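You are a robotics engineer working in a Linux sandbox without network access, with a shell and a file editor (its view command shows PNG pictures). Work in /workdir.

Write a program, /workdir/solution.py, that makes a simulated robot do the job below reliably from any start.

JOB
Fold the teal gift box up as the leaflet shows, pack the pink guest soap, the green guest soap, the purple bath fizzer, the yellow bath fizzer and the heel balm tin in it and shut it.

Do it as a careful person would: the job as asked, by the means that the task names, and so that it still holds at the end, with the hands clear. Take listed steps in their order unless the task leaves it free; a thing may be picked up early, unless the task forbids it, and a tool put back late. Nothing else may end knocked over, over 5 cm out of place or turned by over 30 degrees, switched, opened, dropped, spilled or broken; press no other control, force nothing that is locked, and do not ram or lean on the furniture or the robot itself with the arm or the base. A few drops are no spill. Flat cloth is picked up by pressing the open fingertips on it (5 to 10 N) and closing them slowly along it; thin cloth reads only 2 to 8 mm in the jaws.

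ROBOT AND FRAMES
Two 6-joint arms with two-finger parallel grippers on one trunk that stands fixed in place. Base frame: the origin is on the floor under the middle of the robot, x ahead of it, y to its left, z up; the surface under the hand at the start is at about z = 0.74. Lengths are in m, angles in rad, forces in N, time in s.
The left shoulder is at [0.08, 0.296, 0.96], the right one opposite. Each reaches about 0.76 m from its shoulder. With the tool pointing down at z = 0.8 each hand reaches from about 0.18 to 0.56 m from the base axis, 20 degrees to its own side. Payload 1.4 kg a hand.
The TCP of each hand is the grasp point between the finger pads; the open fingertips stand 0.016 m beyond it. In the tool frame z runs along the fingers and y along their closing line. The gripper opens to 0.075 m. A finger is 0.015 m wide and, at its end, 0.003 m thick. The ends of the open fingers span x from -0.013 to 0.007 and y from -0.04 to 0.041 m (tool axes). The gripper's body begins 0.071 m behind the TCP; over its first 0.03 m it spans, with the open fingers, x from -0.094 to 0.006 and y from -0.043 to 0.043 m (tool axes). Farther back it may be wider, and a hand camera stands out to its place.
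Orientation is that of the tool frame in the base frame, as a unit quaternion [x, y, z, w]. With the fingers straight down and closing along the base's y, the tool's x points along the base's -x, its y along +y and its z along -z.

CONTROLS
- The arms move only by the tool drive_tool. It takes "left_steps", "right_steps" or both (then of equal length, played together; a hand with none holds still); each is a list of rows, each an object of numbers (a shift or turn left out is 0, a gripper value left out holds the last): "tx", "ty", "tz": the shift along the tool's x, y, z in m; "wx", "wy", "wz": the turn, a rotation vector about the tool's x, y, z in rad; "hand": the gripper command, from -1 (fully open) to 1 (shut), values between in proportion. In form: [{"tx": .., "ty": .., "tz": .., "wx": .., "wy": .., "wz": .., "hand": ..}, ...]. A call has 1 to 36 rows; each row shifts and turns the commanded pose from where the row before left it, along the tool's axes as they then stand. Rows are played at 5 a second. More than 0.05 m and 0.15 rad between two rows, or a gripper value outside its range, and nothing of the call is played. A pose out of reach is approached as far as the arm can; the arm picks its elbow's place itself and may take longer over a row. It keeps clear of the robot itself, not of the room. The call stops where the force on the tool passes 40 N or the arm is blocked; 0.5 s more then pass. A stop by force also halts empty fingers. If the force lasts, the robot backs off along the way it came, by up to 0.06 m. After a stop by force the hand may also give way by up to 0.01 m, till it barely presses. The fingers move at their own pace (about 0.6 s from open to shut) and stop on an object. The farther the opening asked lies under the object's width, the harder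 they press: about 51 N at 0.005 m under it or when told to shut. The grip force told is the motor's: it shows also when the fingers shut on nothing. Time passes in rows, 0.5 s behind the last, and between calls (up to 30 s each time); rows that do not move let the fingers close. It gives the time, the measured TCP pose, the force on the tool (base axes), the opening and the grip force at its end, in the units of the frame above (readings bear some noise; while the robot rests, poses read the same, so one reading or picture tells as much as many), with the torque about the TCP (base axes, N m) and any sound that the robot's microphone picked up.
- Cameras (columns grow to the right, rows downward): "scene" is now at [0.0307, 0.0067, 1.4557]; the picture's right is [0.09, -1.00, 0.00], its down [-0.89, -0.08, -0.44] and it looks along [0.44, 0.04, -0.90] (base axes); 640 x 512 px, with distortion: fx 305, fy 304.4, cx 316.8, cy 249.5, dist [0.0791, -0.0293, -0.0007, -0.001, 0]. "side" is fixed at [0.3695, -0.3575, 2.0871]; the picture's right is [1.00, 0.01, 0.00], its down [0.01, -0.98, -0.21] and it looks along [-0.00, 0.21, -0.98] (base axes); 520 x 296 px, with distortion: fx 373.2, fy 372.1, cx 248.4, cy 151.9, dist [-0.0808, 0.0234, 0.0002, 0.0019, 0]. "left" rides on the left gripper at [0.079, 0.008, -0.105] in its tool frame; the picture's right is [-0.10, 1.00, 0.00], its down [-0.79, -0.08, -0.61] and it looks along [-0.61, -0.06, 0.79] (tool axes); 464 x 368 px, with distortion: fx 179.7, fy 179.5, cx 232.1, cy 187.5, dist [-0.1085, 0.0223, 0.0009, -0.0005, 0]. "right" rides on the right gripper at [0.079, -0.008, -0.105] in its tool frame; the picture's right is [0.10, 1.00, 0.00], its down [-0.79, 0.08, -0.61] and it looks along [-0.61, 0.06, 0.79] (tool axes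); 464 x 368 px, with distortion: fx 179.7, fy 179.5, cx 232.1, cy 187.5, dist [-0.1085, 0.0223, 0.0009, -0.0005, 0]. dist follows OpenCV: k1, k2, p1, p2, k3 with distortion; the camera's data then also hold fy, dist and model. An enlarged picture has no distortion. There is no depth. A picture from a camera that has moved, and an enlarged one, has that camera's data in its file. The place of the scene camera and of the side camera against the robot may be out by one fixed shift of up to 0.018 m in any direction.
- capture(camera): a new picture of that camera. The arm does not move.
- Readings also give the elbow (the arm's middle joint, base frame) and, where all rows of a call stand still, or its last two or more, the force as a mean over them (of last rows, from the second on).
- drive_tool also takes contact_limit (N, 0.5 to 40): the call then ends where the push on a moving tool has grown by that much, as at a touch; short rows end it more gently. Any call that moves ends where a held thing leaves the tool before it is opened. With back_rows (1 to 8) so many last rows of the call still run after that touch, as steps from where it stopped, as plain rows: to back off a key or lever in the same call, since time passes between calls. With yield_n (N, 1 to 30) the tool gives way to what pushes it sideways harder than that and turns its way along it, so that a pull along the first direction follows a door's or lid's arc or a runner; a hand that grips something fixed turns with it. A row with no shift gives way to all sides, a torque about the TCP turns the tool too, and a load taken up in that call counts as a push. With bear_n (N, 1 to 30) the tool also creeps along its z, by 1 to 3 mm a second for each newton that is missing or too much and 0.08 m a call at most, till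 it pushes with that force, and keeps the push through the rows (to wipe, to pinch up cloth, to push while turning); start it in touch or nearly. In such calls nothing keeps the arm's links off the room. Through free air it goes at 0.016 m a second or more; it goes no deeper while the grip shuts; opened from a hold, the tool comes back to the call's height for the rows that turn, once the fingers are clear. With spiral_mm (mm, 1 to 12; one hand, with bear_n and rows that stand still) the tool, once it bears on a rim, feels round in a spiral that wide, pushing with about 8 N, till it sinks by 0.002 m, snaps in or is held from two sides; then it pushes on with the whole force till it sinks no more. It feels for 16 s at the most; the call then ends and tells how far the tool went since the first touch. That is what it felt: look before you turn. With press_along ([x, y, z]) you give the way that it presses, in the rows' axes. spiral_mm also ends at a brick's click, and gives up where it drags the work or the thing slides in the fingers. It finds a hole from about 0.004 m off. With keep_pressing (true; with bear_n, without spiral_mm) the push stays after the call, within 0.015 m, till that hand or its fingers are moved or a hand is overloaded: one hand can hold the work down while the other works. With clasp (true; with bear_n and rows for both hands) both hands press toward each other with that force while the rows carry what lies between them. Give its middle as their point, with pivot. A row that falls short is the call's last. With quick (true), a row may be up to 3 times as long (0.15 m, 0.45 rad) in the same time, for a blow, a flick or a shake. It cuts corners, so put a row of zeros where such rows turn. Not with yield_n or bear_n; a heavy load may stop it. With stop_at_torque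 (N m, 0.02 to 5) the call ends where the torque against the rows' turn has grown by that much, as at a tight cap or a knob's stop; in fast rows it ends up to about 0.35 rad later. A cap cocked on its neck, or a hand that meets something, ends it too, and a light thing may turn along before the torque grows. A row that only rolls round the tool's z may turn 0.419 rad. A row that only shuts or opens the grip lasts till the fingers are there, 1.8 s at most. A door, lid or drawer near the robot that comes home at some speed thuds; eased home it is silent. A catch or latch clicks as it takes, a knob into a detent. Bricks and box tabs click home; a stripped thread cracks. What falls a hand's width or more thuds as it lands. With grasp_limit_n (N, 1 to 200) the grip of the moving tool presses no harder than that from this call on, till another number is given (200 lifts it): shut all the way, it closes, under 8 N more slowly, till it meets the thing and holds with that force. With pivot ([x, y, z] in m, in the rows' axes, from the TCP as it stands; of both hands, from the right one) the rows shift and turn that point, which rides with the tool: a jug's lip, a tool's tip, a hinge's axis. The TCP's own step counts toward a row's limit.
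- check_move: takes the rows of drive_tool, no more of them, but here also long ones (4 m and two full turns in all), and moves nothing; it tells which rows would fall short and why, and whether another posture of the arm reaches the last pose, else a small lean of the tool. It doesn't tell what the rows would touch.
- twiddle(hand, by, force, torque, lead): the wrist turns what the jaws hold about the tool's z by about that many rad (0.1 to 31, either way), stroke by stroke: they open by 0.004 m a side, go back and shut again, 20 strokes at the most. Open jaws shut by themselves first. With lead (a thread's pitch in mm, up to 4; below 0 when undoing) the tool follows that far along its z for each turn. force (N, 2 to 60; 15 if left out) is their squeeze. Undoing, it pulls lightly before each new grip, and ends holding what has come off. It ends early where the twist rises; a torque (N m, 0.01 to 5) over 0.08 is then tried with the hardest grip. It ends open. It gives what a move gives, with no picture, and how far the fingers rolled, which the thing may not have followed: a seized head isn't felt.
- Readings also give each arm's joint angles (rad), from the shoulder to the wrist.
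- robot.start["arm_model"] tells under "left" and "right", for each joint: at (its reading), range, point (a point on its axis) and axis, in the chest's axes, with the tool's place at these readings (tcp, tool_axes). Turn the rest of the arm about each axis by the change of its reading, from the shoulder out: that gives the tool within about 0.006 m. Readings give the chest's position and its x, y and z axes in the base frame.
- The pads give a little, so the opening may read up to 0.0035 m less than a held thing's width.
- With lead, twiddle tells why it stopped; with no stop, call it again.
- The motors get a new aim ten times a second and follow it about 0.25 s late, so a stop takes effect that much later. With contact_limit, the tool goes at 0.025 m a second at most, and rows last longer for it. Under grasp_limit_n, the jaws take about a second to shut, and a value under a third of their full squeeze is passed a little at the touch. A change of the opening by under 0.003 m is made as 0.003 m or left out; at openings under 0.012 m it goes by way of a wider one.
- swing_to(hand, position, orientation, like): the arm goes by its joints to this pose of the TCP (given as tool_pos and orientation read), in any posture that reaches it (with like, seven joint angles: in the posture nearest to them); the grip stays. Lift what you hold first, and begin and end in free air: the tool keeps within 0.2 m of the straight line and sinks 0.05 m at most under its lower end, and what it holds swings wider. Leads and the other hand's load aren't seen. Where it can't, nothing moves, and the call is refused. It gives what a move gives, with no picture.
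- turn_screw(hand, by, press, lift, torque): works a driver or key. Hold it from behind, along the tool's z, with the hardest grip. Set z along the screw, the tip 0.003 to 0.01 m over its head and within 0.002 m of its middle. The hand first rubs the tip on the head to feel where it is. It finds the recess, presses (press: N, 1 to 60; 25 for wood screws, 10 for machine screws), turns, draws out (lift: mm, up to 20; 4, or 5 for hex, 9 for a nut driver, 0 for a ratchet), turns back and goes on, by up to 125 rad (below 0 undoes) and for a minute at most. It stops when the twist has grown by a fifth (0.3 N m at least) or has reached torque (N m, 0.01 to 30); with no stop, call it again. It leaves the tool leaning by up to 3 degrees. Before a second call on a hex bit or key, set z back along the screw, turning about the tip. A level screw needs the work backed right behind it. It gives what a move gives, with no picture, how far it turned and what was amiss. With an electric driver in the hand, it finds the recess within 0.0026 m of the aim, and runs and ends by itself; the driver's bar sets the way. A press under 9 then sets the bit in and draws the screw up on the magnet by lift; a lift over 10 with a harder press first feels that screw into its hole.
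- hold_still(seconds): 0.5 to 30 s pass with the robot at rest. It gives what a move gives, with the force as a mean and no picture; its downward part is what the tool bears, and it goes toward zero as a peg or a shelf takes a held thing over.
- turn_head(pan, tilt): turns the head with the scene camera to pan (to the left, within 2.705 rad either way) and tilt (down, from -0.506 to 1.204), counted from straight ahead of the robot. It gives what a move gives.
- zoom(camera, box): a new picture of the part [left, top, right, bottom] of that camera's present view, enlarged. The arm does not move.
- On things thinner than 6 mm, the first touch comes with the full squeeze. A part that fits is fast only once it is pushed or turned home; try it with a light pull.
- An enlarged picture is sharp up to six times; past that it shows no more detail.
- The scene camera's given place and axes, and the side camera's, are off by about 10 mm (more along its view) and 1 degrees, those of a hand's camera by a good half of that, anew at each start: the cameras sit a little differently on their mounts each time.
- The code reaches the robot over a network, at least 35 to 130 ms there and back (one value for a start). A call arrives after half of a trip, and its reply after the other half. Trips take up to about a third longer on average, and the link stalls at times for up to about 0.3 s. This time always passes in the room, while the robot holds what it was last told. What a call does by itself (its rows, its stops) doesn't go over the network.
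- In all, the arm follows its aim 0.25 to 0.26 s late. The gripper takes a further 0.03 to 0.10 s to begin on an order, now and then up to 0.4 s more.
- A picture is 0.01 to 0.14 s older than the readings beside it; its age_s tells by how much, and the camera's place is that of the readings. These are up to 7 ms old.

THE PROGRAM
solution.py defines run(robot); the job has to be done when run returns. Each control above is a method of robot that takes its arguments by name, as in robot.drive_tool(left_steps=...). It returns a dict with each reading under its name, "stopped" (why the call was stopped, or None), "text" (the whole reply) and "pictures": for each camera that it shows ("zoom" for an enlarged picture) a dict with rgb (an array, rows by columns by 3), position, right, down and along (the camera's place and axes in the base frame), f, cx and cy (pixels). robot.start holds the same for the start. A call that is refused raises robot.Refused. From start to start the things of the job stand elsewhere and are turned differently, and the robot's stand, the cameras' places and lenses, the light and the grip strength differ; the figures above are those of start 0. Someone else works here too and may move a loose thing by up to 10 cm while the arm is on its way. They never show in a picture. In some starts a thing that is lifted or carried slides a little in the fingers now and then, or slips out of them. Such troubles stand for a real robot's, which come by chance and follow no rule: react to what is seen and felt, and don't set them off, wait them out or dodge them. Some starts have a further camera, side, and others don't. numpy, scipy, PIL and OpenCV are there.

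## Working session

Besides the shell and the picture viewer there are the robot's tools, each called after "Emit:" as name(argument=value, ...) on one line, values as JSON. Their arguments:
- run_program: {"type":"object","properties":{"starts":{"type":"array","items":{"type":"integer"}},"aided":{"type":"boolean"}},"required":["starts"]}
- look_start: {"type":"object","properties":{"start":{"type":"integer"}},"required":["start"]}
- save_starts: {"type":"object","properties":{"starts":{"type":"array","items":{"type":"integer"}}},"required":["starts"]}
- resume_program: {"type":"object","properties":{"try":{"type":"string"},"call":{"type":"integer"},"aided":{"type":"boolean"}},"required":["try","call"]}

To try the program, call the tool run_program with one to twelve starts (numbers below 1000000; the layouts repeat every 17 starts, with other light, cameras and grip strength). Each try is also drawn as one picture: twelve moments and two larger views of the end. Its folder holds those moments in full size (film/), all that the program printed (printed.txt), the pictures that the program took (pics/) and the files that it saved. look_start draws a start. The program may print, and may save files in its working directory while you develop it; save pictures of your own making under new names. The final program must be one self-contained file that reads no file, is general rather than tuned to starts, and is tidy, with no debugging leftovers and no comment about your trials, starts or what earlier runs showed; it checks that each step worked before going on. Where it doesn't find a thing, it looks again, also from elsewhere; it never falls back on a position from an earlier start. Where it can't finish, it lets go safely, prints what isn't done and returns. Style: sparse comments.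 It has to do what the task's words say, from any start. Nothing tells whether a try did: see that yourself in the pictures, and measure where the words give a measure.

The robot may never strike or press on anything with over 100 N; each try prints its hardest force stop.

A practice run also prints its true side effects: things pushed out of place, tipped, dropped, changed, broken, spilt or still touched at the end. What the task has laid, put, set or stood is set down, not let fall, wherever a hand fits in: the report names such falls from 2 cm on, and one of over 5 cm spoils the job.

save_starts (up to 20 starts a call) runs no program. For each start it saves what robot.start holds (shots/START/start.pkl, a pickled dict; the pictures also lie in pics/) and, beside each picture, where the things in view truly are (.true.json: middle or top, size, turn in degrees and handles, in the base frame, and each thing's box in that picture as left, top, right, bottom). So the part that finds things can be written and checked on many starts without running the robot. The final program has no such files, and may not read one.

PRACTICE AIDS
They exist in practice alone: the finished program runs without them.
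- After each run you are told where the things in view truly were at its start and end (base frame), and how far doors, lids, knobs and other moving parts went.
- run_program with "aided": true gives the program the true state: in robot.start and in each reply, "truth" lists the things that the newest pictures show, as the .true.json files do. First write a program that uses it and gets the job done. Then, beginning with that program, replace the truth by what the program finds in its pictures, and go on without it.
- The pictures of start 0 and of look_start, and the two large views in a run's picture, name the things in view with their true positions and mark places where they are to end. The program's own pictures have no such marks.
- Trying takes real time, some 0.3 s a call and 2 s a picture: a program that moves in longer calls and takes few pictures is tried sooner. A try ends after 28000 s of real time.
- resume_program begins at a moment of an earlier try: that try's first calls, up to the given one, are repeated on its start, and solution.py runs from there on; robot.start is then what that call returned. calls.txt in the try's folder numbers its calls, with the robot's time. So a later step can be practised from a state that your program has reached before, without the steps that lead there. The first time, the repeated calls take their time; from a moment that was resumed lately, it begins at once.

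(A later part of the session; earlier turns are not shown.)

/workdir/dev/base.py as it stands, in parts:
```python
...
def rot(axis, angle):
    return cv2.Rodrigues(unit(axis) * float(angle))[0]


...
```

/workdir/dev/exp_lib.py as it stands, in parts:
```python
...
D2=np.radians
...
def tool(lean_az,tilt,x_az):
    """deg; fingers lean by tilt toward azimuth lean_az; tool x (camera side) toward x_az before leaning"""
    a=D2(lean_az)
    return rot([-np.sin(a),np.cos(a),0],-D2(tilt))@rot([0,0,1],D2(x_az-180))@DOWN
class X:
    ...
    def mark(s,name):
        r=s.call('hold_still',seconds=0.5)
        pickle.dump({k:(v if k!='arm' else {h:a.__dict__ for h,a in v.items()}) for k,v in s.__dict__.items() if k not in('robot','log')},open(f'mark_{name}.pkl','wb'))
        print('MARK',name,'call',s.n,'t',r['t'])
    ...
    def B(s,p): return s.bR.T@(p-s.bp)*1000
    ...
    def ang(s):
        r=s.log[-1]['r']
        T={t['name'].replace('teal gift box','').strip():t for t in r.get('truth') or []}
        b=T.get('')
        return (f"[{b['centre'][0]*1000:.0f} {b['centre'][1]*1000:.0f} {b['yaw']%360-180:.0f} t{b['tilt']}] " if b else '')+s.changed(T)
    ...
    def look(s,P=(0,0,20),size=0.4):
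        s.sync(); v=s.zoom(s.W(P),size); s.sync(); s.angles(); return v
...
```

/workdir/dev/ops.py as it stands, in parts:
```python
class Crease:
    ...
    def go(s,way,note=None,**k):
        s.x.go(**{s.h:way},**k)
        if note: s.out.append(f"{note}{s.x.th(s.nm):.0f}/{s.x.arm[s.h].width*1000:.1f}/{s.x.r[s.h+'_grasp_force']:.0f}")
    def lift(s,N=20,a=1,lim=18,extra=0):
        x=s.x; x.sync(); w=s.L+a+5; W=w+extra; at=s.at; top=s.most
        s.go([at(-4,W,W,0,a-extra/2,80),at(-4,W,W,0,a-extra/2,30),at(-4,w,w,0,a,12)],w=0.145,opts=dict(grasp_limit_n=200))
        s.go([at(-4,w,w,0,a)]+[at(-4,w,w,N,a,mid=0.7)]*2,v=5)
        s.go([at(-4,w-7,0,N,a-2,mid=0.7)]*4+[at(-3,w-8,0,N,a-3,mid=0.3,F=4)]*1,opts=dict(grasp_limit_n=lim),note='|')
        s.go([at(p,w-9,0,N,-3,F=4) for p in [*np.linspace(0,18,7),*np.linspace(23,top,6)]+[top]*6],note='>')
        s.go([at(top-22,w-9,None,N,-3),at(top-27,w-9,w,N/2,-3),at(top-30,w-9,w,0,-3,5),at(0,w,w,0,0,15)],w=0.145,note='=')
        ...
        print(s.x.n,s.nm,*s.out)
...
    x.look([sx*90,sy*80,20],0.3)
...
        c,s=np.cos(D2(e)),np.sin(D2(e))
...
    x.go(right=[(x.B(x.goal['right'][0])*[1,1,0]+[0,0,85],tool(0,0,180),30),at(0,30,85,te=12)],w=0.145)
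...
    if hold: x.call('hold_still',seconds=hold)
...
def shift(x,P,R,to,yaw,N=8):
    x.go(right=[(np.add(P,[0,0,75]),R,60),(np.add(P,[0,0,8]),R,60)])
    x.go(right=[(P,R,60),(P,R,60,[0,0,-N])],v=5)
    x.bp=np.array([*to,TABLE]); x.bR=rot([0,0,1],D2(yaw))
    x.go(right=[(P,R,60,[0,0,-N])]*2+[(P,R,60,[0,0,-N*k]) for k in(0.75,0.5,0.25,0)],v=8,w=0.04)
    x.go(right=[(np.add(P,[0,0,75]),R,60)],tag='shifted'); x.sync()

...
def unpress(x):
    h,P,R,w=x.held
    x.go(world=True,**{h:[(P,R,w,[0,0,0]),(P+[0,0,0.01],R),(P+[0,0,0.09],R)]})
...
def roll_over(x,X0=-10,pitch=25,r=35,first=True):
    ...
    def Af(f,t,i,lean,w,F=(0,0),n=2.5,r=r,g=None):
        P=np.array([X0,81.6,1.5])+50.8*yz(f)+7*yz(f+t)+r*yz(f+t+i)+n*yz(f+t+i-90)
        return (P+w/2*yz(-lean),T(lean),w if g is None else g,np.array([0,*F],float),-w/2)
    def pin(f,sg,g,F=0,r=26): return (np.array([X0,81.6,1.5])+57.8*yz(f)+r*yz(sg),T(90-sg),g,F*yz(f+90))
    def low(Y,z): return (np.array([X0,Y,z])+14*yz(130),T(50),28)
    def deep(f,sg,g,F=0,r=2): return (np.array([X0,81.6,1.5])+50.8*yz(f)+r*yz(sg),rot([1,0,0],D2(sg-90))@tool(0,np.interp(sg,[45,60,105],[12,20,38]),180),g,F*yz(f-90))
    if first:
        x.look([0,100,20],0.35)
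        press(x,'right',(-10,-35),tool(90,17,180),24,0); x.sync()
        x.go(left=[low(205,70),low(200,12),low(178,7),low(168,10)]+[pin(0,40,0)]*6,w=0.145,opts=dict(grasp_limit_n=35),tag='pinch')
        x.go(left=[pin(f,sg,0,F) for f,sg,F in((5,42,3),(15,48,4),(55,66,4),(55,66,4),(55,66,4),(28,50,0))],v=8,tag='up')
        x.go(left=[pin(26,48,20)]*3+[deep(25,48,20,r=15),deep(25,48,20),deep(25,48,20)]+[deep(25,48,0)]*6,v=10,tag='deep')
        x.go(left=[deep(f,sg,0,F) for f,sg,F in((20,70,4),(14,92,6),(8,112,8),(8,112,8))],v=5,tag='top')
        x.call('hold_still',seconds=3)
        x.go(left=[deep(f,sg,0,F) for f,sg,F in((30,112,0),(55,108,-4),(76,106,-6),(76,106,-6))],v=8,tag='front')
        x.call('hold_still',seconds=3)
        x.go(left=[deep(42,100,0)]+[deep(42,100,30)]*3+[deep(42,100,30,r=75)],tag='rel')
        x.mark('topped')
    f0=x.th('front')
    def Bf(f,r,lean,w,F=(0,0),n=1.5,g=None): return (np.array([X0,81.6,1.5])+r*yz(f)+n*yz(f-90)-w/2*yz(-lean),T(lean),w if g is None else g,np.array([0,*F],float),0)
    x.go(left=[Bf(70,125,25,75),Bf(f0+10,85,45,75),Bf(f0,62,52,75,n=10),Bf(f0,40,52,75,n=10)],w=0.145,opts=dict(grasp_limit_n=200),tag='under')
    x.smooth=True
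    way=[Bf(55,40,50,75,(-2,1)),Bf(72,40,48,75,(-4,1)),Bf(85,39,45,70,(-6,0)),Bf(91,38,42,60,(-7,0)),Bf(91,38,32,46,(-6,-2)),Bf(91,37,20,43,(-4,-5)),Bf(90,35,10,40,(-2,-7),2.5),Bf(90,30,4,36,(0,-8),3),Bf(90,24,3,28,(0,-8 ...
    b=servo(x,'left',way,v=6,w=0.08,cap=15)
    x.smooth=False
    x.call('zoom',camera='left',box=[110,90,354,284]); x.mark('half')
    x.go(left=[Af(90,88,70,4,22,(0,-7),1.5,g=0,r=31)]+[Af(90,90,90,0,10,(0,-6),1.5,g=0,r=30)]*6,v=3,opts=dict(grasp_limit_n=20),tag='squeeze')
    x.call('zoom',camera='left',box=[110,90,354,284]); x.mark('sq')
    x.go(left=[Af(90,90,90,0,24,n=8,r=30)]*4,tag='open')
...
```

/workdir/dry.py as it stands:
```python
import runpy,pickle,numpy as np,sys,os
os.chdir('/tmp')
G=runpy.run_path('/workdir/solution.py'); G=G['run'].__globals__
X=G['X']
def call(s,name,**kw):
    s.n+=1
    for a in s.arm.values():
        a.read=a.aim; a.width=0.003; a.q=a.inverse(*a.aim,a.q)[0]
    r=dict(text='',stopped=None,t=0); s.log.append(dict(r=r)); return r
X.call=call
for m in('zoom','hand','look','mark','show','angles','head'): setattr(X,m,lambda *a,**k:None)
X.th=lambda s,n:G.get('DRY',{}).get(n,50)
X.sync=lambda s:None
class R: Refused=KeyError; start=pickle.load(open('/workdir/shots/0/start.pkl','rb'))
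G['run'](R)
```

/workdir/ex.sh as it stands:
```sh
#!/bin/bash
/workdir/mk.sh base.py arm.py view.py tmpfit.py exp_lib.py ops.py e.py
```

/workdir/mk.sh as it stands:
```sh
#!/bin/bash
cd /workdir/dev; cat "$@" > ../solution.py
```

Emit:
resume_program(try="053_start0", call=72, aided=true)

```text
start 0: the program ran to its end; ended at 281 s after 42 calls; force stops 0; side effects: gift box is still touched; gift box front is still touched; gift box roll is still touched; gift box inner is still touched; picture: runs/065_start0/film.png
truly, at the start (base frame, m): teal gift box middle [0.372, -0.137, 0.741], turned 171.0 degrees; pink guest soap middle [0.31, 0.22, 0.753], turned -87.0 degrees; teal gift box inside top [0.372, -0.139, 0.743], turned 171.0 degrees; green guest soap middle [0.392, 0.138, 0.753], turned -87.0 degrees; purple bath fizzer middle [0.31, 0.138, 0.753], turned -90.0 degrees; yellow bath fizzer middle [0.392, 0.22, 0.753], turned -90.0 degrees; heel balm tin middle [0.472, 0.18, 0.753], turned -90.0 degrees; teal gift box front wall middle [0.389, -0.031, 0.741], turned to -0.0 degrees (shut 90.0, open 0.0); teal gift box right side middle [0.256, -0.118, 0.741], turned to 0.0 degrees (shut 90.0, open 0.0); teal gift box right front ear middle [0.273, -0.012, 0.741], turned to -0.0 degrees (shut 90.0, open 0.0); teal gift box wall top middle [0.393, -0.003, 0.741], turned to -0.0 degrees (shut 90.0, open 0.0); teal gift box inner wall middle [0.398, 0.026, 0.741], turned to -0.0 degrees (shut 90.0, open 0.0); teal gift box back wall middle [0.355, -0.243, 0.741], turned to -0.0 degrees (shut 90.0, open 0.0); teal gift box right back ear middle [0.239, -0.224, 0.741], turned to 0.0 degrees (shut 90.0, open 0.0); teal gift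 box left side middle [0.488, -0.156, 0.741], turned to 0.0 degrees (shut 90.0, open 0.0); teal gift box left front ear middle [0.504, -0.049, 0.741], turned to -0.0 degrees (shut 90.0, open 0.0)
truly, at the end (base frame, m): teal gift box middle [0.411, -0.204, 0.741], turned -162.0 degrees; pink guest soap middle [0.31, 0.22, 0.753], turned -87.0 degrees; teal gift box inside top [0.411, -0.205, 0.743], turned -162.0 degrees; green guest soap middle [0.392, 0.138, 0.753], turned -87.0 degrees; purple bath fizzer middle [0.31, 0.138, 0.753], turned -90.0 degrees; yellow bath fizzer middle [0.392, 0.22, 0.753], turned -90.0 degrees; heel balm tin middle [0.472, 0.18, 0.753], turned -90.0 degrees; teal gift box inner wall middle [0.372, -0.086, 0.776], turned to 23.8 degrees (shut 90.0, open 0.0); teal gift box wall top middle [0.37, -0.078, 0.749], turned to 82.3 degrees (shut 90.0, open 0.0); teal gift box front wall middle [0.377, -0.102, 0.744], turned to 4.6 degrees (shut 90.0, open 0.0); teal gift box right front ear middle [0.324, -0.147, 0.77], turned to 85.1 degrees (shut 90.0, open 0.0); teal gift box back wall middle [0.444, -0.306, 0.742], turned to 0.0 degrees (shut 90.0, open 0.0); teal gift box right back ear middle [0.374, -0.306, 0.769], turned to 75.2 degrees (shut 90.0, open 0.0); teal gift box right side middle [0.322, -0.233, 0.767], turned to 84.9 degrees (shut 90.0, open 0.0); teal gift box left back ear middle [0.507, -0.264, 0.774], turned to 71.7 degrees (shut 90.0, open 0.0); teal gift box left front ear middle [0.452, -0.097, 0.774], turned to 69.3 degrees (shut 90.0, open 0.0)
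truly, parts that move: teal gift box front wall turns from 90 (shut) to 0 (open) degrees: -0 at the start, -0.1 to 30.2 on the way, 4.6 at the end; teal gift box right side turns from 90 (shut) to 0 (open) degrees: 0 at the start, 0 to 93.1 on the way, 84.9 at the end; teal gift box right front ear turns from 90 (shut) to 0 (open) degrees: -0 at the start, -5.8 to 152.1 on the way, 85.1 at the end; teal gift box wall top turns from 90 (shut) to 0 (open) degrees: -0 at the start, -0.3 to 82.3 on the way, 82.3 at the end; teal gift box inner wall turns from 90 (shut) to 0 (open) degrees: -0 at the start, -0 to 45.3 on the way, 23.8 at the end; teal gift box back wall turns from 90 (shut) to 0 (open) degrees: -0 at the start, -0.2 to -0 on the way, 0 at the end; teal gift box right back ear turns from 90 (shut) to 0 (open) degrees: 0 at the start, -6.1 to 142 on the way, 75.2 at the end; teal gift box left side turns from 90 (shut) to 0 (open) degrees: 0 at the start, 0 to 92 on the way, 85.6 at the end
       [380 -202 -7 t0] earBN=-6 earFN=-6 sideN=84
|1/45.5/15 >45/45.3/15 =19/55.2/0 [379 -202 -7 t0] inner=19 sideF=82
       [379 -202 -7 t0] 
#83 ear r 60,100,32 e=3,1,-4 F=-2,-0,12 w=2.8/10 [380 -203 -5 t1] earFF=54 sideF=92 
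#84 ear r 55,74,31 e=2,7,-5 F=3,3,12 w=3.0/11 [384 -207 -1 t0] earFF=97 
#85 ear r 72,49,30 e=-3,7,-6 F=0,2,14 w=3.0/11 [426 -242 25 t0] earBF=-6 earFF=120 
       [424 -243 25 t0] earFF=55 sideF=86
#91 ear r -78,58,34 e=1,6,-2 F=4,1,12 w=3.0/14 [421 -244 22 t0] earFN=152 sideN=93 
       [422 -247 22 t0] earFN=85 sideN=85
#97 ear r 73,-50,32 e=-2,-8,-4 F=2,-1,14 w=3.0/17 [434 -221 7 t0] earBF=136 sideF=92 
       [434 -220 6 t0] earBF=72 sideF=86
#103 ear r -79,-50,35 e=-1,1,-1 F=0,-0,14 w=2.5/16 [410 -204 18 t0] earBN=142 sideN=92 
       [411 -204 18 t0] earBN=75 sideN=85
MARK ears call 107 t 260.2
       [411 -204 18 t0] 
#111 pinch l -10,159,18 e=-0,-1,0 F=-0,2,0 w=2.3/32 [411 -204 18 t0] inner=33 top=6 
#112 up l -8,148,50 e=2,-2,1 F=2,-2,1 w=2.3/32 [411 -204 18 t0] front=30 inner=19 earFF=69 top=1 
#113 deep l -8,128,29 e=2,-1,4 F=-1,3,3 w=2.8/30 [411 -204 18 t0] inner=9 top=12 
  !! 113 miss left 0.0409 [-10. 131.  10.] [1.08 1.41 0.47 1.47 2.3  1.37]
#114 top l -10,137,15 e=-0,6,4 F=1,3,9 w=3.2/33 [411 -204 18 t0] front=5 inner=24 top=82 left hand out of reach, approached as far as the arm can: row 12 (row 12: joint 4 at its end (1 is at the shoulder); short by 0.004 m and 0.052 rad)
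ABORT
```

```bash
cd /workdir; python - <<'EOF'
s=open('dev/ops.py').read()
a=s.index("def ear("); b=s.index("def shift(")
new='''def ear(x,sx,sy,top=150,hold=5,N=9):
    x.look([sx*90,sy*80,20],0.3)
    spin=sx*sy; r=40 if sx>0 else 32; L=rot([0,sx,0],D2(6))
    def at(e,grip,z=30,N=0,te=None):
        c,s=np.cos(D2(e)),np.sin(D2(e))
        return ([sx*91.5,sy*78.4,1.5]+L@[-sx*r*s,sy*r*c,z],L@tool(0,0,180-spin*90+spin*(e if te is None else te)),grip,[0,0,-N])
    x.go(right=[(x.B(x.goal['right'][0])*[1,1,0]+[0,0,85],tool(0,0,180),30),at(0,30,85,te=12)],w=0.145)
    x.go(right=[at(0,30,te=12)]+[at(6,0,te=12)]*4+[at(12,0)]*2,opts=dict(grasp_limit_n=45))
    x.go(right=[at(e,0,30,np.interp(e,[12,30],[2,N])) for e in np.linspace(18,top,18)],w=0.145,tag='ear')
    if hold: x.call('hold_still',seconds=hold)
    x.go(right=[at(e,0,30,np.interp(e,[85,130],[0,N])) for e in np.linspace(top,88,9)]+[at(88,30)]*3+[at(88,30,85)],w=0.145)
'''
open('dev/ops.py','w').write(s[:a]+new+s[b:])
EOF
./ex.sh; python dry.py | grep '!!'
```

```text
(no output)
```

Emit:
resume_program(try="053_start0", call=72, aided=true)

```text
start 0: the program ran to its end; ended at 314 s after 63 calls; force stops 0; side effects: gift box is still touched; gift box inner is still touched; picture: runs/066_start0/film.png
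truly, at the start (base frame, m): teal gift box middle [0.372, -0.137, 0.741], turned 171.0 degrees; pink guest soap middle [0.31, 0.22, 0.753], turned -87.0 degrees; teal gift box inside top [0.372, -0.139, 0.743], turned 171.0 degrees; green guest soap middle [0.392, 0.138, 0.753], turned -87.0 degrees; purple bath fizzer middle [0.31, 0.138, 0.753], turned -90.0 degrees; yellow bath fizzer middle [0.392, 0.22, 0.753], turned -90.0 degrees; heel balm tin middle [0.472, 0.18, 0.753], turned -90.0 degrees; teal gift box front wall middle [0.389, -0.031, 0.741], turned to -0.0 degrees (shut 90.0, open 0.0); teal gift box right side middle [0.256, -0.118, 0.741], turned to 0.0 degrees (shut 90.0, open 0.0); teal gift box right front ear middle [0.273, -0.012, 0.741], turned to -0.0 degrees (shut 90.0, open 0.0); teal gift box wall top middle [0.393, -0.003, 0.741], turned to -0.0 degrees (shut 90.0, open 0.0); teal gift box inner wall middle [0.398, 0.026, 0.741], turned to -0.0 degrees (shut 90.0, open 0.0); teal gift box back wall middle [0.355, -0.243, 0.741], turned to -0.0 degrees (shut 90.0, open 0.0); teal gift box right back ear middle [0.239, -0.224, 0.741], turned to 0.0 degrees (shut 90.0, open 0.0); teal gift box left side middle [0.488, -0.156, 0.741], turned to 0.0 degrees (shut 90.0, open 0.0); teal gift box left front ear middle [0.504, -0.049, 0.741], turned to -0.0 degrees (shut 90.0, open 0.0)
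truly, at the end (base frame, m): teal gift box middle [0.437, -0.195, 0.741], turned 178.0 degrees; pink guest soap middle [0.31, 0.22, 0.753], turned -87.0 degrees; teal gift box inside top [0.437, -0.197, 0.743], turned 178.0 degrees; green guest soap middle [0.392, 0.138, 0.753], turned -87.0 degrees; purple bath fizzer middle [0.31, 0.138, 0.753], turned -90.0 degrees; yellow bath fizzer middle [0.392, 0.22, 0.753], turned -90.0 degrees; heel balm tin middle [0.472, 0.18, 0.753], turned -90.0 degrees; teal gift box inner wall middle [0.44, -0.107, 0.762], turned to 23.1 degrees (shut 90.0, open 0.0); teal gift box front wall middle [0.441, -0.098, 0.762], turned to 52.0 degrees (shut 90.0, open 0.0); teal gift box wall top middle [0.441, -0.085, 0.78], turned to 147.7 degrees (shut 90.0, open 0.0); teal gift box right front ear middle [0.354, -0.137, 0.772], turned to 142.8 degrees (shut 90.0, open 0.0); teal gift box back wall middle [0.433, -0.302, 0.742], turned to 0.0 degrees (shut 90.0, open 0.0); teal gift box right back ear middle [0.358, -0.272, 0.776], turned to 85.9 degrees (shut 90.0, open 0.0); teal gift box right side middle [0.335, -0.191, 0.765], turned to 66.5 degrees (shut 90.0, open 0.0); teal gift box left back ear middle [0.511, -0.289, 0.775], turned to 62.4 degrees (shut 90.0, open 0.0); teal gift box left front ear middle [0.524, -0.144, 0.772], turned to 143.2 degrees (shut 90.0, open 0.0)
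truly, parts that move: teal gift box front wall turns from 90 (shut) to 0 (open) degrees: -0 at the start, -0.1 to 107 on the way, 52 at the end; teal gift box right side turns from 90 (shut) to 0 (open) degrees: 0 at the start, 0 to 84.7 on the way, 66.5 at the end; teal gift box right front ear turns from 90 (shut) to 0 (open) degrees: -0 at the start, -5.8 to 172 on the way, 142.8 at the end; teal gift box wall top turns from 90 (shut) to 0 (open) degrees: -0 at the start, -0.3 to 147.7 on the way, 147.7 at the end; teal gift box inner wall turns from 90 (shut) to 0 (open) degrees: -0 at the start, -3.4 to 44.9 on the way, 23.1 at the end; teal gift box back wall turns from 90 (shut) to 0 (open) degrees: -0 at the start, -0.3 to -0 on the way, 0 at the end; teal gift box right back ear turns from 90 (shut) to 0 (open) degrees: 0 at the start, -6.1 to 149.1 on the way, 85.9 at the end; teal gift box left side turns from 90 (shut) to 0 (open) degrees: 0 at the start, 0 to 85.2 on the way, 72.5 at the end
,-2 F=2,2,8 w=2.3/51 [423 -260 27 t0] earFF=117 sideF=81 
       [425 -254 24 t0] earFF=60
#89 ear r -81,47,32 e=0,-2,-0 F=1,0,10 w=2.1/51 [422 -261 20 t0] earFN=151 
       [422 -261 20 t0] earFN=88
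#95 ear r 66,-33,33 e=-12,9,-0 F=1,-3,9 w=2.3/46 [440 -197 -10 t0] earBF=121 
       [445 -205 -7 t0] earBF=62 sideF=83
#101 ear r -81,-48,33 e=1,2,1 F=4,-1,9 w=2.1/51 [438 -194 -1 t0] earBN=149 
       [437 -194 -2 t0] earBN=86
MARK ears call 105 t 258.2
       [437 -194 -2 t0] 
#109 pinch l -10,160,20 e=-0,1,2 F=-1,1,1 w=2.3/31 [437 -194 -2 t0] inner=32 top=6 
#110 up l -8,150,50 e=2,1,2 F=3,-2,1 w=2.3/32 [437 -194 -2 t0] front=29 inner=20 earFF=68 top=1 
#111 deep l -11,130,27 e=-1,1,3 F=-3,2,2 w=2.8/32 [437 -194 -2 t0] front=27 inner=12 top=11 
#112 top l -12,133,14 e=-2,2,3 F=-1,2,9 w=3.7/31 [437 -194 -2 t0] front=3 inner=27 top=82 
#114 front l -12,86,60 e=-2,-8,7 F=3,-2,0 w=2.5/30 [437 -194 -2 t0] front=88 inner=2 earFF=90 earFN=89 top=15 
#116 rel l -9,108,109 e=1,2,0 F=2,-2,-1 w=30.6/0 [437 -194 -2 t0] front=44 inner=13 sideF=72 earFN=88 top=35 
MARK topped call 117 t 292.2
#118 under l -10,96,53 e=0,2,1 F=-4,3,2 w=75.0/0 [437 -194 -2 t0] earFF=70 
119 A [-10.  81.  61.] e [-0. -1. -1.] F [ 0. -2.  1.] [437 -194 -2 t0] front=56 earFF=76
120 A [-10.  68.  66.] e [-0. -3. -1.] F [-0.2 -3.5  1.4] [437 -194 -2 t0] front=79 earFF=86
121 A [-10.  62.  64.] e [-0.  1. -1.] F [-0.6 -4.3  1.2] [437 -194 -2 t0] front=90 earFF=99 earFN=91
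122 A [-10.  62.  69.] e [-0.  2.  9.] F [-0.6 -5.3  1.3] [437 -195 -2 t0] front=92 earFF=100 earFN=115 top=28
123 A [-8. 50. 75.] e [  2. -13.  23.] F [ 0.7 -6.9 -3.4] [437 -195 -2 t0] front=103 inner=-3 earFF=139 earFN=150 sideN=73 top=33
124 A [-8. 44. 72.] e [  2. -18.  26.] F [ 2.  -5.7 -9.4] [437 -195 -2 t0] earFF=141 sideN=70 top=44
125 A [-6. 39. 66.] e [  4. -25.  26.] F [  3.1  -3.7 -14.2] [437 -195 -2 t0] front=105 inner=4 earFF=152 earFN=152 sideN=68 top=65
126 A [-6. 38. 62.] e [  4. -29.  29.] F [  3.1  -0.4 -14.7] [437 -195 -2 t0] earFF=159 earFN=159 top=73
127 A [-5. 40. 49.] e [  5. -31.  23.] F [  3.2   0.7 -14.6] [437 -195 -2 t0] front=107 inner=10 earFF=172 earFN=172 sideN=65 top=111
MARK half call 129 t 307.3
#130 squeeze l -12,67,19 e=-2,-11,-3 F=-1,0,3 w=0.0/15 [437 -195 -2 t0] front=73 inner=22 earFF=159 earFN=159 top=140 
MARK sq call 132 t 311.0
#133 open l -11,72,25 e=-1,-7,3 F=-2,3,0 w=23.9/0 [437 -195 -2 t0] front=52 earFF=143 earFN=143 top=148 
       [437 -195 -2 t0] 
MARK rolled call 135 t 313.7
```

```bash
cd /workdir; sed -n '80,86p;93,97p' runs/066_start0/calls.txt | cut -c1-80; ls runs/066_start0/film runs/065_start0/film
```

```text
80 178.1 s zoom
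81 180.9 s drive_tool
82 183.1 s drive_tool
83 187.9 s drive_tool
84 192.5 s hold_still
85 197.5 s drive_tool
86 197.5 s zoom
93 220.9 s drive_tool
94 223.0 s drive_tool
95 227.7 s drive_tool
96 232.2 s hold_still
97 237.2 s drive_tool
runs/065_start0/film:
00_160s.png
01_169s.png
02_181s.png
03_194s.png
04_205s.png
05_219s.png
06_219s.png
07_234s.png
08_249s.png
09_265s.png
10_281s.png
11_281s.png

runs/066_start0/film:
00_160s.png
01_169s.png
02_178s.png
03_188s.png
04_201s.png
05_213s.png
06_241s.png
07_257s.png
08_272s.png
09_289s.png
10_304s.png
11_314s.png
```

View /workdir/runs/066_start0/film/03_188s.png

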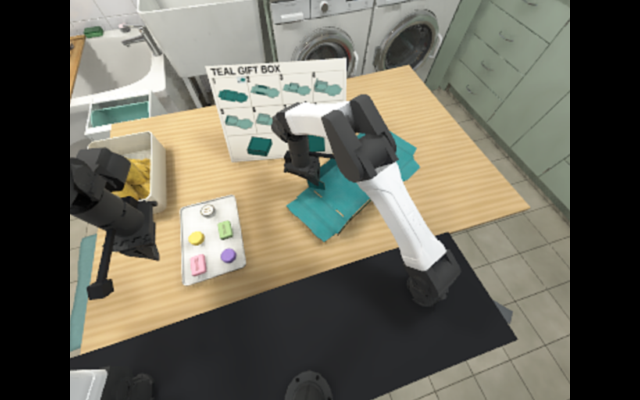

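```bash
cd /workdir && python - <<'EOF'
s=open('dev/ops.py').read()
s=s.replace("L@tool(0,0,180-spin*90+spin*(e if te is None else te)),grip","L@tool(0,0,180-spin*90+spin*(e if te is None else te))@rot([0,1,0],D2(22*(sx>0))),grip")
s=s.replace("r=40 if sx>0 else 32; L=rot([0,sx,0],D2(6))","r=42 if sx>0 else 32; L=rot([0,sx,0],D2(4))").replace("z=30,N=0","z=35,N=0").replace("at(e,0,30,","at(e,0,35,")
open('dev/ops.py','w').write(s)
EOF
cat > dev/e.py <<'EOF'
RESUME='053_start0/mark_sides.pkl'
DRY=dict(inner=21,top=0,front=38)
def main(x):
    print((tool(0,0,90)@rot([0,1,0],D2(22)))[:,2])
    c=Crease(x,'inner',(0,139.4),90,49,180,most=46); x.look(c.o,0.3); c.lift(); print(*c.out,x.ang())
    x.go(right=[([0,150,100],tool(0,0,180),30)])
    for sx,sy in((1,1),(-1,1),(1,-1),(-1,-1)): ear(x,sx,sy,top=152,hold=4)
    x.look(); x.mark('ears')
EOF
./ex.sh; python dry.py | grep -e '!!' -e '^\['
```

```text
[-0.    0.37 -0.93]
  !! 80 miss right 0.0917 [58. 57. 39.] [ 0.39  1.39  0.43  1.47  1.57 -0.06]
  !! 82 miss right 0.0651 [56. 80. 89.] [0.31 1.48 0.03 1.54 1.39 0.41]
  !! 83 miss right 0.2948 [56. 80. 85.] [0.39 2.06 0.03 1.54 1.57 0.46]
  !! 84 miss right 0.2642 [-96. 110.  61.] [ 0.85  2.06  0.03  1.54  1.64 -0.4 ]
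  !! 85 miss right 0.2762 [-79.  50.  37.] [0.45 2.06 0.03 1.54 1.6  1.57]
  !! 87 miss right 0.2933 [-66.  80.  89.] [0.57 2.06 0.03 1.54 1.62 0.61]
  !! 88 miss right 0.2849 [-66.  80.  85.] [0.55 2.06 0.03 1.54 1.57 0.61]
  !! 89 miss right 0.2352 [  96. -120.   61.] [ 0.18  2.06  0.03  1.54  1.91 -1.02]
  !! 90 miss right 0.2139 [ 53. -85.  39.] [ 0.04  2.06  0.03  1.54  1.58 -0.03]
  !! 92 miss right 0.0543 [ 56. -80.  89.] [0.02 1.23 0.59 1.54 1.55 0.07]
```

```bash
cd /workdir && sed -i 's/D2(22\*(sx>0))/D2(-22*(sx>0))/' dev/ops.py && sed -i '/print((tool/d' dev/e.py && ./ex.sh; python dry.py | grep -e '!!'
```

```text
  !! 78 miss right 0.0053 [ 97. 120.  86.] [0.5  1.16 0.57 1.54 1.9  1.97]
```

```bash
cd /workdir && sed -i 's/D2(-22\*(sx>0))/D2(-np.interp(z,[40,85],[22,8])*(sx>0))/' dev/ops.py && ./ex.sh; python dry.py | grep -e '!!'
```

```text
(no output)
```

Emit:
resume_program(try="053_start0", call=72, aided=true)

```text
start 0: the program ran to its end; ended at 251 s after 33 calls; force stops 0; side effects: none; picture: runs/067_start0/film.png
truly, at the start (base frame, m): teal gift box middle [0.372, -0.137, 0.741], turned 171.0 degrees; pink guest soap middle [0.31, 0.22, 0.753], turned -87.0 degrees; teal gift box inside top [0.372, -0.139, 0.743], turned 171.0 degrees; green guest soap middle [0.392, 0.138, 0.753], turned -87.0 degrees; purple bath fizzer middle [0.31, 0.138, 0.753], turned -90.0 degrees; yellow bath fizzer middle [0.392, 0.22, 0.753], turned -90.0 degrees; heel balm tin middle [0.472, 0.18, 0.753], turned -90.0 degrees; teal gift box front wall middle [0.389, -0.031, 0.741], turned to -0.0 degrees (shut 90.0, open 0.0); teal gift box right side middle [0.256, -0.118, 0.741], turned to 0.0 degrees (shut 90.0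, open 0.0); teal gift box right front ear middle [0.273, -0.012, 0.741], turned to -0.0 degrees (shut 90.0, open 0.0); teal gift box wall top middle [0.393, -0.003, 0.741], turned to -0.0 degrees (shut 90.0, open 0.0); teal gift box inner wall middle [0.398, 0.026, 0.741], turned to -0.0 degrees (shut 90.0, open 0.0); teal gift box back wall middle [0.355, -0.243, 0.741], turned to -0.0 degrees (shut 90.0, open 0.0); teal gift box right back ear middle [0.239, -0.224, 0.741], turned to 0.0 degrees (shut 90.0, open 0.0); teal gift box left side middle [0.488, -0.156, 0.741], turned to 0.0 degrees (shut 90.0, open 0.0); teal gift box left front ear middle [0.504, -0.049, 0.741], turned to -0.0 degrees (shut 90.0, open 0.0)
truly, at the end (base frame, m): teal gift box middle [0.379, -0.197, 0.742], turned 171.0 degrees; pink guest soap middle [0.31, 0.22, 0.753], turned -87.0 degrees; teal gift box inside top [0.379, -0.199, 0.743], turned 171.0 degrees; green guest soap middle [0.392, 0.138, 0.753], turned -87.0 degrees; purple bath fizzer middle [0.31, 0.138, 0.753], turned -90.0 degrees; yellow bath fizzer middle [0.392, 0.22, 0.753], turned -90.0 degrees; heel balm tin middle [0.472, 0.18, 0.753], turned -90.0 degrees; teal gift box right back ear middle [0.303, -0.266, 0.769], turned to 86.4 degrees (shut 90.0, open 0.0); teal gift box right side middle [0.287, -0.183, 0.767], turned to 85.0 degrees (shut 90.0, open 0.0); teal gift box back wall middle [0.363, -0.303, 0.742], turned to 0.0 degrees (shut 90.0, open 0.0); teal gift box left back ear middle [0.432, -0.286, 0.769], turned to 85.8 degrees (shut 90.0, open 0.0); teal gift box right lid wing middle [0.242, -0.391, 0.742], turned to 0.0 degrees (shut 90.0, open 0.0); teal gift box lid middle [0.348, -0.404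, 0.742], turned to -0.0 degrees (shut 90.0, open 0.0); teal gift box right front ear middle [0.327, -0.108, 0.769], turned to 86.6 degrees (shut 90.0, open 0.0); teal gift box left side middle [0.472, -0.211, 0.767], turned to 85.8 degrees (shut 90.0, open 0.0); soap tray middle [0.39, 0.18, 0.745], turned -90.0 degrees
truly, parts that move: teal gift box front wall turns from 90 (shut) to 0 (open) degrees: -0 at the start, -0.1 to 1 on the way, 0.4 at the end; teal gift box right side turns from 90 (shut) to 0 (open) degrees: 0 at the start, 0 to 86.9 on the way, 85 at the end; teal gift box right front ear turns from 90 (shut) to 0 (open) degrees: -0 at the start, -5.8 to 149.9 on the way, 86.6 at the end; teal gift box wall top turns from 90 (shut) to 0 (open) degrees: -0 at the start, -0.3 to 3.1 on the way, -0.3 at the end; teal gift box inner wall turns from 90 (shut) to 0 (open) degrees: -0 at the start, -0 to 44.9 on the way, 19.9 at the end; teal gift box back wall turns from 90 (shut) to 0 (open) degrees: -0 at the start, -0.5 to -0 on the way, 0 at the end; teal gift box right back ear turns from 90 (shut) to 0 (open) degrees: 0 at the start, -6.1 to 149.1 on the way, 86.4 at the end; teal gift box left side turns from 90 (shut) to 0 (open) degrees: 0 at the start, 0 to 87.4 on the way, 85.8 at the end
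       [380 -202 -7 t0] earBN=-6 earFN=-6 sideN=84
|1/47.1/15 >45/45.5/15 =20/54.5/0 [379 -201 -7 t0] inner=20 sideF=83
       [379 -201 -7 t0] 
#83 ear r 74,39,34 e=-1,-2,-3 F=-3,-2,8 w=2.1/51 [382 -208 -4 t0] earFF=148 sideF=86 
       [381 -209 -4 t0] earFF=84
#89 ear r -80,47,38 e=-1,-3,1 F=-1,-2,10 w=2.1/44 [376 -212 -6 t0] earFN=150 
       [376 -212 -6 t0] earFN=87
#95 ear r 74,-45,36 e=-0,-3,-2 F=-2,-4,7 w=2.3/51 [383 -206 -11 t0] earBF=148 sideF=87 
       [382 -203 -11 t0] earBF=86
#101 ear r -79,-50,38 e=-0,-0,0 F=2,-1,10 w=2.1/51 [379 -198 -8 t0] sideF=86 earBN=149 sideN=87 
       [379 -197 -9 t0] earBN=86 sideN=85
MARK ears call 105 t 251.2
```

```bash
cd /workdir && python - <<'EOF'
s=open('dev/ops.py').read()
s=s.replace("def deep(f,sg,g,F=0,r=2)","def deep(f,sg,g,F=0,r=-1)")
s=s.replace("((30,112,0),(55,108,-4),(76,106,-6),(76,106,-6))","((30,114,2),(60,116,-1),(60,116,-1))")
s=s.replace("Bf(91,38,42,60,(-7,0)),Bf(91,38,32,46,(-6,-2)),Bf(91,37,20,43,(-4,-5))","Bf(90,38,43,52,(-5,0)),Bf(90,38,34,44,(-4,-2)),Bf(90,37,20,42,(-3,-5))").replace("Bf(85,39,45,70,(-6,0))","Bf(85,39,45,75,(-5,0))")
open('dev/ops.py','w').write(s)
EOF
cat > dev/e.py <<'EOF'
RESUME='067_start0/mark_ears.pkl'
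DRY=dict(inner=21,top=0,front=32)
def main(x):
    roll_over(x)
    x.look(); x.mark('rolled')
EOF
./ex.sh; python dry.py | grep -e '!!'
```

```text
  !! 112 gap left -0.004 arm [-10. 107.  45.]
```

```bash
cd /workdir && sed -i "s/press(x,'right',(-10,-35),tool(90,17,180),24,0)/press(x,'right',(0,-45),tool(90,25,180),24,0)/" dev/ops.py; ./ex.sh; python dry.py | grep -e '!!'
```

```text
(no output)
```

Emit:
resume_program(try="067_start0", call=105, aided=true)

```text
start 0: the program ran to its end; ended at 307 s after 30 calls; force stops 0; side effects: gift box is still touched; gift box front is still touched; gift box inner is still touched; gift box left back ear is still touched; picture: runs/068_start0/film.png
truly, at the start (base frame, m): teal gift box middle [0.372, -0.137, 0.741], turned 171.0 degrees; pink guest soap middle [0.31, 0.22, 0.753], turned -87.0 degrees; teal gift box inside top [0.372, -0.139, 0.743], turned 171.0 degrees; green guest soap middle [0.392, 0.138, 0.753], turned -87.0 degrees; purple bath fizzer middle [0.31, 0.138, 0.753], turned -90.0 degrees; yellow bath fizzer middle [0.392, 0.22, 0.753], turned -90.0 degrees; heel balm tin middle [0.472, 0.18, 0.753], turned -90.0 degrees; teal gift box front wall middle [0.389, -0.031, 0.741], turned to -0.0 degrees (shut 90.0, open 0.0); teal gift box right side middle [0.256, -0.118, 0.741], turned to 0.0 degrees (shut 90.0, open 0.0); teal gift box right front ear middle [0.273, -0.012, 0.741], turned to -0.0 degrees (shut 90.0, open 0.0); teal gift box wall top middle [0.393, -0.003, 0.741], turned to -0.0 degrees (shut 90.0, open 0.0); teal gift box inner wall middle [0.398, 0.026, 0.741], turned to -0.0 degrees (shut 90.0, open 0.0); teal gift box back wall middle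 [0.355, -0.243, 0.741], turned to -0.0 degrees (shut 90.0, open 0.0); teal gift box right back ear middle [0.239, -0.224, 0.741], turned to 0.0 degrees (shut 90.0, open 0.0); teal gift box left side middle [0.488, -0.156, 0.741], turned to 0.0 degrees (shut 90.0, open 0.0); teal gift box left front ear middle [0.504, -0.049, 0.741], turned to -0.0 degrees (shut 90.0, open 0.0)
truly, at the end (base frame, m): teal gift box middle [0.384, -0.201, 0.742], turned 173.0 degrees; pink guest soap middle [0.31, 0.22, 0.753], turned -87.0 degrees; teal gift box inside top [0.384, -0.203, 0.743], turned 173.0 degrees; green guest soap middle [0.392, 0.138, 0.753], turned -87.0 degrees; purple bath fizzer middle [0.31, 0.138, 0.753], turned -90.0 degrees; yellow bath fizzer middle [0.392, 0.22, 0.753], turned -90.0 degrees; heel balm tin middle [0.472, 0.18, 0.753], turned -90.0 degrees; teal gift box inner wall middle [0.393, -0.135, 0.768], turned to 62.9 degrees (shut 90.0, open 0.0); teal gift box front wall middle [0.394, -0.12, 0.767], turned to 89.0 degrees (shut 90.0, open 0.0); teal gift box wall top middle [0.394, -0.123, 0.792], turned to 96.5 degrees (shut 90.0, open 0.0); teal gift box right front ear middle [0.332, -0.116, 0.767], turned to 89.6 degrees (shut 90.0, open 0.0); teal gift box back wall middle [0.371, -0.307, 0.741], turned to 0.0 degrees (shut 90.0, open 0.0); teal gift box right back ear middle [0.312, -0.273, 0.767], turned to 86.3 degrees (shut 90.0, open 0.0); teal gift box left back ear middle [0.436, -0.291, 0.766], turned to 81.4 degrees (shut 90.0, open 0.0); teal gift box left front ear middle [0.455, -0.131, 0.766], turned to 89.6 degrees (shut 90.0, open 0.0); teal gift box right side middle [0.294, -0.19, 0.767], turned to 90.1 degrees (shut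 90.0, open 0.0)
truly, parts that move: teal gift box front wall turns from 90 (shut) to 0 (open) degrees: -0 at the start, -0.1 to 90.5 on the way, 89 at the end; teal gift box right side turns from 90 (shut) to 0 (open) degrees: 0 at the start, 0 to 90.2 on the way, 90.1 at the end; teal gift box right front ear turns from 90 (shut) to 0 (open) degrees: -0 at the start, -5.8 to 149.9 on the way, 89.6 at the end; teal gift box wall top turns from 90 (shut) to 0 (open) degrees: -0 at the start, -0.3 to 97.4 on the way, 96.5 at the end; teal gift box inner wall turns from 90 (shut) to 0 (open) degrees: -0 at the start, -0 to 62.9 on the way, 62.9 at the end; teal gift box back wall turns from 90 (shut) to 0 (open) degrees: -0 at the start, -0.5 to 0.1 on the way, 0 at the end; teal gift box right back ear turns from 90 (shut) to 0 (open) degrees: 0 at the start, -6.1 to 149.1 on the way, 86.3 at the end; teal gift box left side turns from 90 (shut) to 0 (open) degrees: 0 at the start, 0 to 92 on the way, 92 at the end
       [379 -197 -9 t0] 
#109 pinch l -11,160,20 e=-1,1,2 F=-2,1,1 w=2.3/31 [385 -198 -8 t0] inner=33 sideF=92 top=6 
#110 up l -12,151,48 e=-2,1,-1 F=-1,-0,2 w=2.3/32 [384 -200 -7 t0] front=26 inner=23 earBF=83 top=2 
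#111 deep l -11,128,26 e=-1,1,4 F=-2,2,2 w=3.0/30 [384 -200 -7 t0] inner=10 earFF=88 top=15 
#112 top l -12,130,11 e=-2,-2,3 F=-2,3,10 w=3.5/34 [384 -200 -7 t0] front=-0 inner=25 top=87 
#114 front l -13,118,43 e=-3,10,-2 F=-1,5,-2 w=2.8/30 [384 -200 -7 t0] front=41 inner=13 top=65 
#116 rel l -10,108,106 e=-0,2,-4 F=-0,0,-2 w=29.7/0 [384 -200 -7 t0] front=18 inner=20 top=49 
MARK topped call 117 t 285.0
#118 under l -9,100,36 e=1,1,2 F=-3,2,1 w=75.0/0 [384 -200 -7 t0]  
119 A [-10.  85.  55.] e [ 0.  3. -7.] F [ 0. -2.  1.] [384 -200 -7 t0] front=40
120 A [-9. 79. 56.] e [  1.   9. -11.] F [-0.4 -3.7  2.1] [384 -200 -7 t0] front=48
121 A [-10.  59.  65.] e [ 0. -1. -2.] F [-0.8 -5.3  2.2] [384 -201 -7 t0] front=88 earFN=90
122 A [-11.  64.  58.] e [-1.  0.  0.] F [-1.2 -4.5  2.9] [384 -201 -7 t0] front=90 earFF=90 earFN=93
123 A [-11.  64.  54.] e [-1. -0.  2.] F [-1.  -3.7  0.7] [384 -201 -7 t0] inner=24 top=58
124 A [-12.  61.  49.] e [-2. -2.  4.] F [-0.6 -3.1 -2.9] [384 -201 -7 t0] inner=30 earFN=96 top=67
125 A [-11.  62.  45.] e [-1. -3.  5.] F [-0.  -2.4 -5.9] [384 -201 -7 t0] inner=42 sideN=87 top=69
126 A [-13.  65.  23.] e [ -3.  -2. -10.] F [ 0.6 -0.6 -8.2] [384 -201 -7 t0] inner=50 earFN=92 sideN=90 top=96
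127 A [-13.  69.  19.] e [-3. -2. -7.] F [ 0.1  0.3 -5.9] [384 -201 -7 t0] inner=58
MARK half call 129 t 300.4
#130 squeeze l -13,69,19 e=-3,-9,-4 F=-2,2,5 w=23.7/17 [384 -201 -7 t0] inner=62 earFN=90 
MARK sq call 132 t 303.9
#133 open l -12,72,19 e=-2,-7,-4 F=-2,2,-1 w=23.7/7 [384 -201 -7 t0]  
       [384 -201 -7 t0] 
MARK rolled call 135 t 306.6
```

```bash
cd /workdir; cat > dev/e.py <<'EOF'
RESUME='068_start0/mark_half.pkl'
DRY=dict(inner=21,top=0,front=32)
def main(x):
    R=tool(0,25,180)
    x.go(left=[([-10,72,16],R,0,[0,0,-3]),([-10,76,16],R,0,[0,0,-2])]+[([-10,78,16],R,0,[0,0,-2])]*6,v=3,opts=dict(grasp_limit_n=200),tag='squeeze')
    x.go(left=[([-10,78,16],R,30)]*5,tag='open')
    x.go(left=[([-10,78,80],R,30)],tag='up')
    unpress(x); x.look(); x.mark('rolled')
EOF
./ex.sh; python dry.py | grep -e '!!'
```

```text
(no output)
```

Emit:
resume_program(try="068_start0", call=129, aided=true)

```text
start 0: the program ran to its end; ended at 310 s after 6 calls; force stops 0; side effects: gift box inner is still touched; picture: runs/069_start0/film.png
truly, at the start (base frame, m): teal gift box middle [0.372, -0.137, 0.741], turned 171.0 degrees; pink guest soap middle [0.31, 0.22, 0.753], turned -87.0 degrees; teal gift box inside top [0.372, -0.139, 0.743], turned 171.0 degrees; green guest soap middle [0.392, 0.138, 0.753], turned -87.0 degrees; purple bath fizzer middle [0.31, 0.138, 0.753], turned -90.0 degrees; yellow bath fizzer middle [0.392, 0.22, 0.753], turned -90.0 degrees; heel balm tin middle [0.472, 0.18, 0.753], turned -90.0 degrees; teal gift box front wall middle [0.389, -0.031, 0.741], turned to -0.0 degrees (shut 90.0, open 0.0); teal gift box right side middle [0.256, -0.118, 0.741], turned to 0.0 degrees (shut 90.0,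 open 0.0); teal gift box right front ear middle [0.273, -0.012, 0.741], turned to -0.0 degrees (shut 90.0, open 0.0); teal gift box wall top middle [0.393, -0.003, 0.741], turned to -0.0 degrees (shut 90.0, open 0.0); teal gift box inner wall middle [0.398, 0.026, 0.741], turned to -0.0 degrees (shut 90.0, open 0.0); teal gift box back wall middle [0.355, -0.243, 0.741], turned to -0.0 degrees (shut 90.0, open 0.0); teal gift box right back ear middle [0.239, -0.224, 0.741], turned to 0.0 degrees (shut 90.0, open 0.0); teal gift box left side middle [0.488, -0.156, 0.741], turned to 0.0 degrees (shut 90.0, open 0.0); teal gift box left front ear middle [0.504, -0.049, 0.741], turned to -0.0 degrees (shut 90.0, open 0.0)
truly, at the end (base frame, m): teal gift box middle [0.385, -0.201, 0.742], turned 173.0 degrees; pink guest soap middle [0.31, 0.22, 0.753], turned -87.0 degrees; teal gift box inside top [0.384, -0.203, 0.743], turned 173.0 degrees; green guest soap middle [0.392, 0.138, 0.753], turned -87.0 degrees; purple bath fizzer middle [0.31, 0.138, 0.753], turned -90.0 degrees; yellow bath fizzer middle [0.392, 0.22, 0.753], turned -90.0 degrees; heel balm tin middle [0.472, 0.18, 0.753], turned -90.0 degrees; teal gift box inner wall middle [0.394, -0.122, 0.799], turned to 42.7 degrees (shut 90.0, open 0.0); teal gift box wall top middle [0.398, -0.096, 0.788], turned to 60.0 degrees (shut 90.0, open 0.0); teal gift box front wall middle [0.396, -0.107, 0.764], turned to 59.3 degrees (shut 90.0, open 0.0); teal gift box right front ear middle [0.33, -0.114, 0.77], turned to 86.7 degrees (shut 90.0, open 0.0); teal gift box right back ear middle [0.31, -0.273, 0.769], turned to 86.3 degrees (shut 90.0, open 0.0); teal gift box left front ear middle [0.458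, -0.129, 0.769], turned to 85.7 degrees (shut 90.0, open 0.0); teal gift box left back ear middle [0.439, -0.292, 0.769], turned to 80.1 degrees (shut 90.0, open 0.0); teal gift box back wall middle [0.371, -0.308, 0.741], turned to -0.0 degrees (shut 90.0, open 0.0); teal gift box right side middle [0.292, -0.19, 0.767], turned to 84.9 degrees (shut 90.0, open 0.0)
truly, parts that move: teal gift box front wall turns from 90 (shut) to 0 (open) degrees: -0 at the start, -0.1 to 90.5 on the way, 59.3 at the end; teal gift box right side turns from 90 (shut) to 0 (open) degrees: 0 at the start, 0 to 90.2 on the way, 84.9 at the end; teal gift box right front ear turns from 90 (shut) to 0 (open) degrees: -0 at the start, -0 to 95.8 on the way, 86.7 at the end; teal gift box wall top turns from 90 (shut) to 0 (open) degrees: -0 at the start, -0 to 97.4 on the way, 60 at the end; teal gift box inner wall turns from 90 (shut) to 0 (open) degrees: -0 at the start, -0 to 85.5 on the way, 42.7 at the end; teal gift box back wall turns from 90 (shut) to 0 (open) degrees: -0 at the start, -0 to 0.1 on the way, -0 at the end; teal gift box right back ear turns from 90 (shut) to 0 (open) degrees: 0 at the start, 0 to 86.4 on the way, 86.3 at the end; teal gift box left side turns from 90 (shut) to 0 (open) degrees: 0 at the start, 0 to 92 on the way, 92 at the end
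#130 squeeze l -14,72,18 e=-4,-6,2 F=-1,3,4 w=17.7/51 [384 -201 -7 t0] front=89 inner=86 earFN=90 sideN=89 top=81 
#131 open l -11,69,20 e=-1,-9,4 F=0,-1,1 w=29.9/1 [384 -201 -7 t0] inner=72 
#132 up l -14,77,73 e=-4,-1,-7 F=-3,3,-1 w=29.7/0 [384 -201 -7 t0] front=60 inner=42 earFN=87 sideN=85 top=60 
       [385 -201 -7 t0] earBF=80 earFF=86
MARK rolled call 135 t 310.3
```

```bash
cd /workdir; cat > dev/e.py <<'EOF'
RESUME='068_start0/mark_half.pkl'
DRY=dict(inner=21,top=0,front=32)
def main(x):
    T=lambda l:rot([1,0,0],-D2(l))@tool(0,28,180); R=T(0)
    x.go(left=[([-10,70,17],T(-2),0,[0,0,-3])]*3+[([-10,Y,17],T(l),0) for Y,l in((72,2),(74,6),(76,10),(77,12),(78,12),(78,12))],v=3,opts=dict(grasp_limit_n=200),tag='squeeze')
    x.go(left=[([-10,78,16],T(l),0,[0,0,-3]) for l in(6,0,-6,-6,0)],tag='back')
    x.go(left=[([-10,78,16],R,30)]*5,tag='open')
    x.go(left=[([-10,78,80],R,30)],tag='up')
    unpress(x); x.look(); x.mark('rolled')
EOF
./ex.sh; python dry.py | grep -e '!!'
```

```text
(no output)
```

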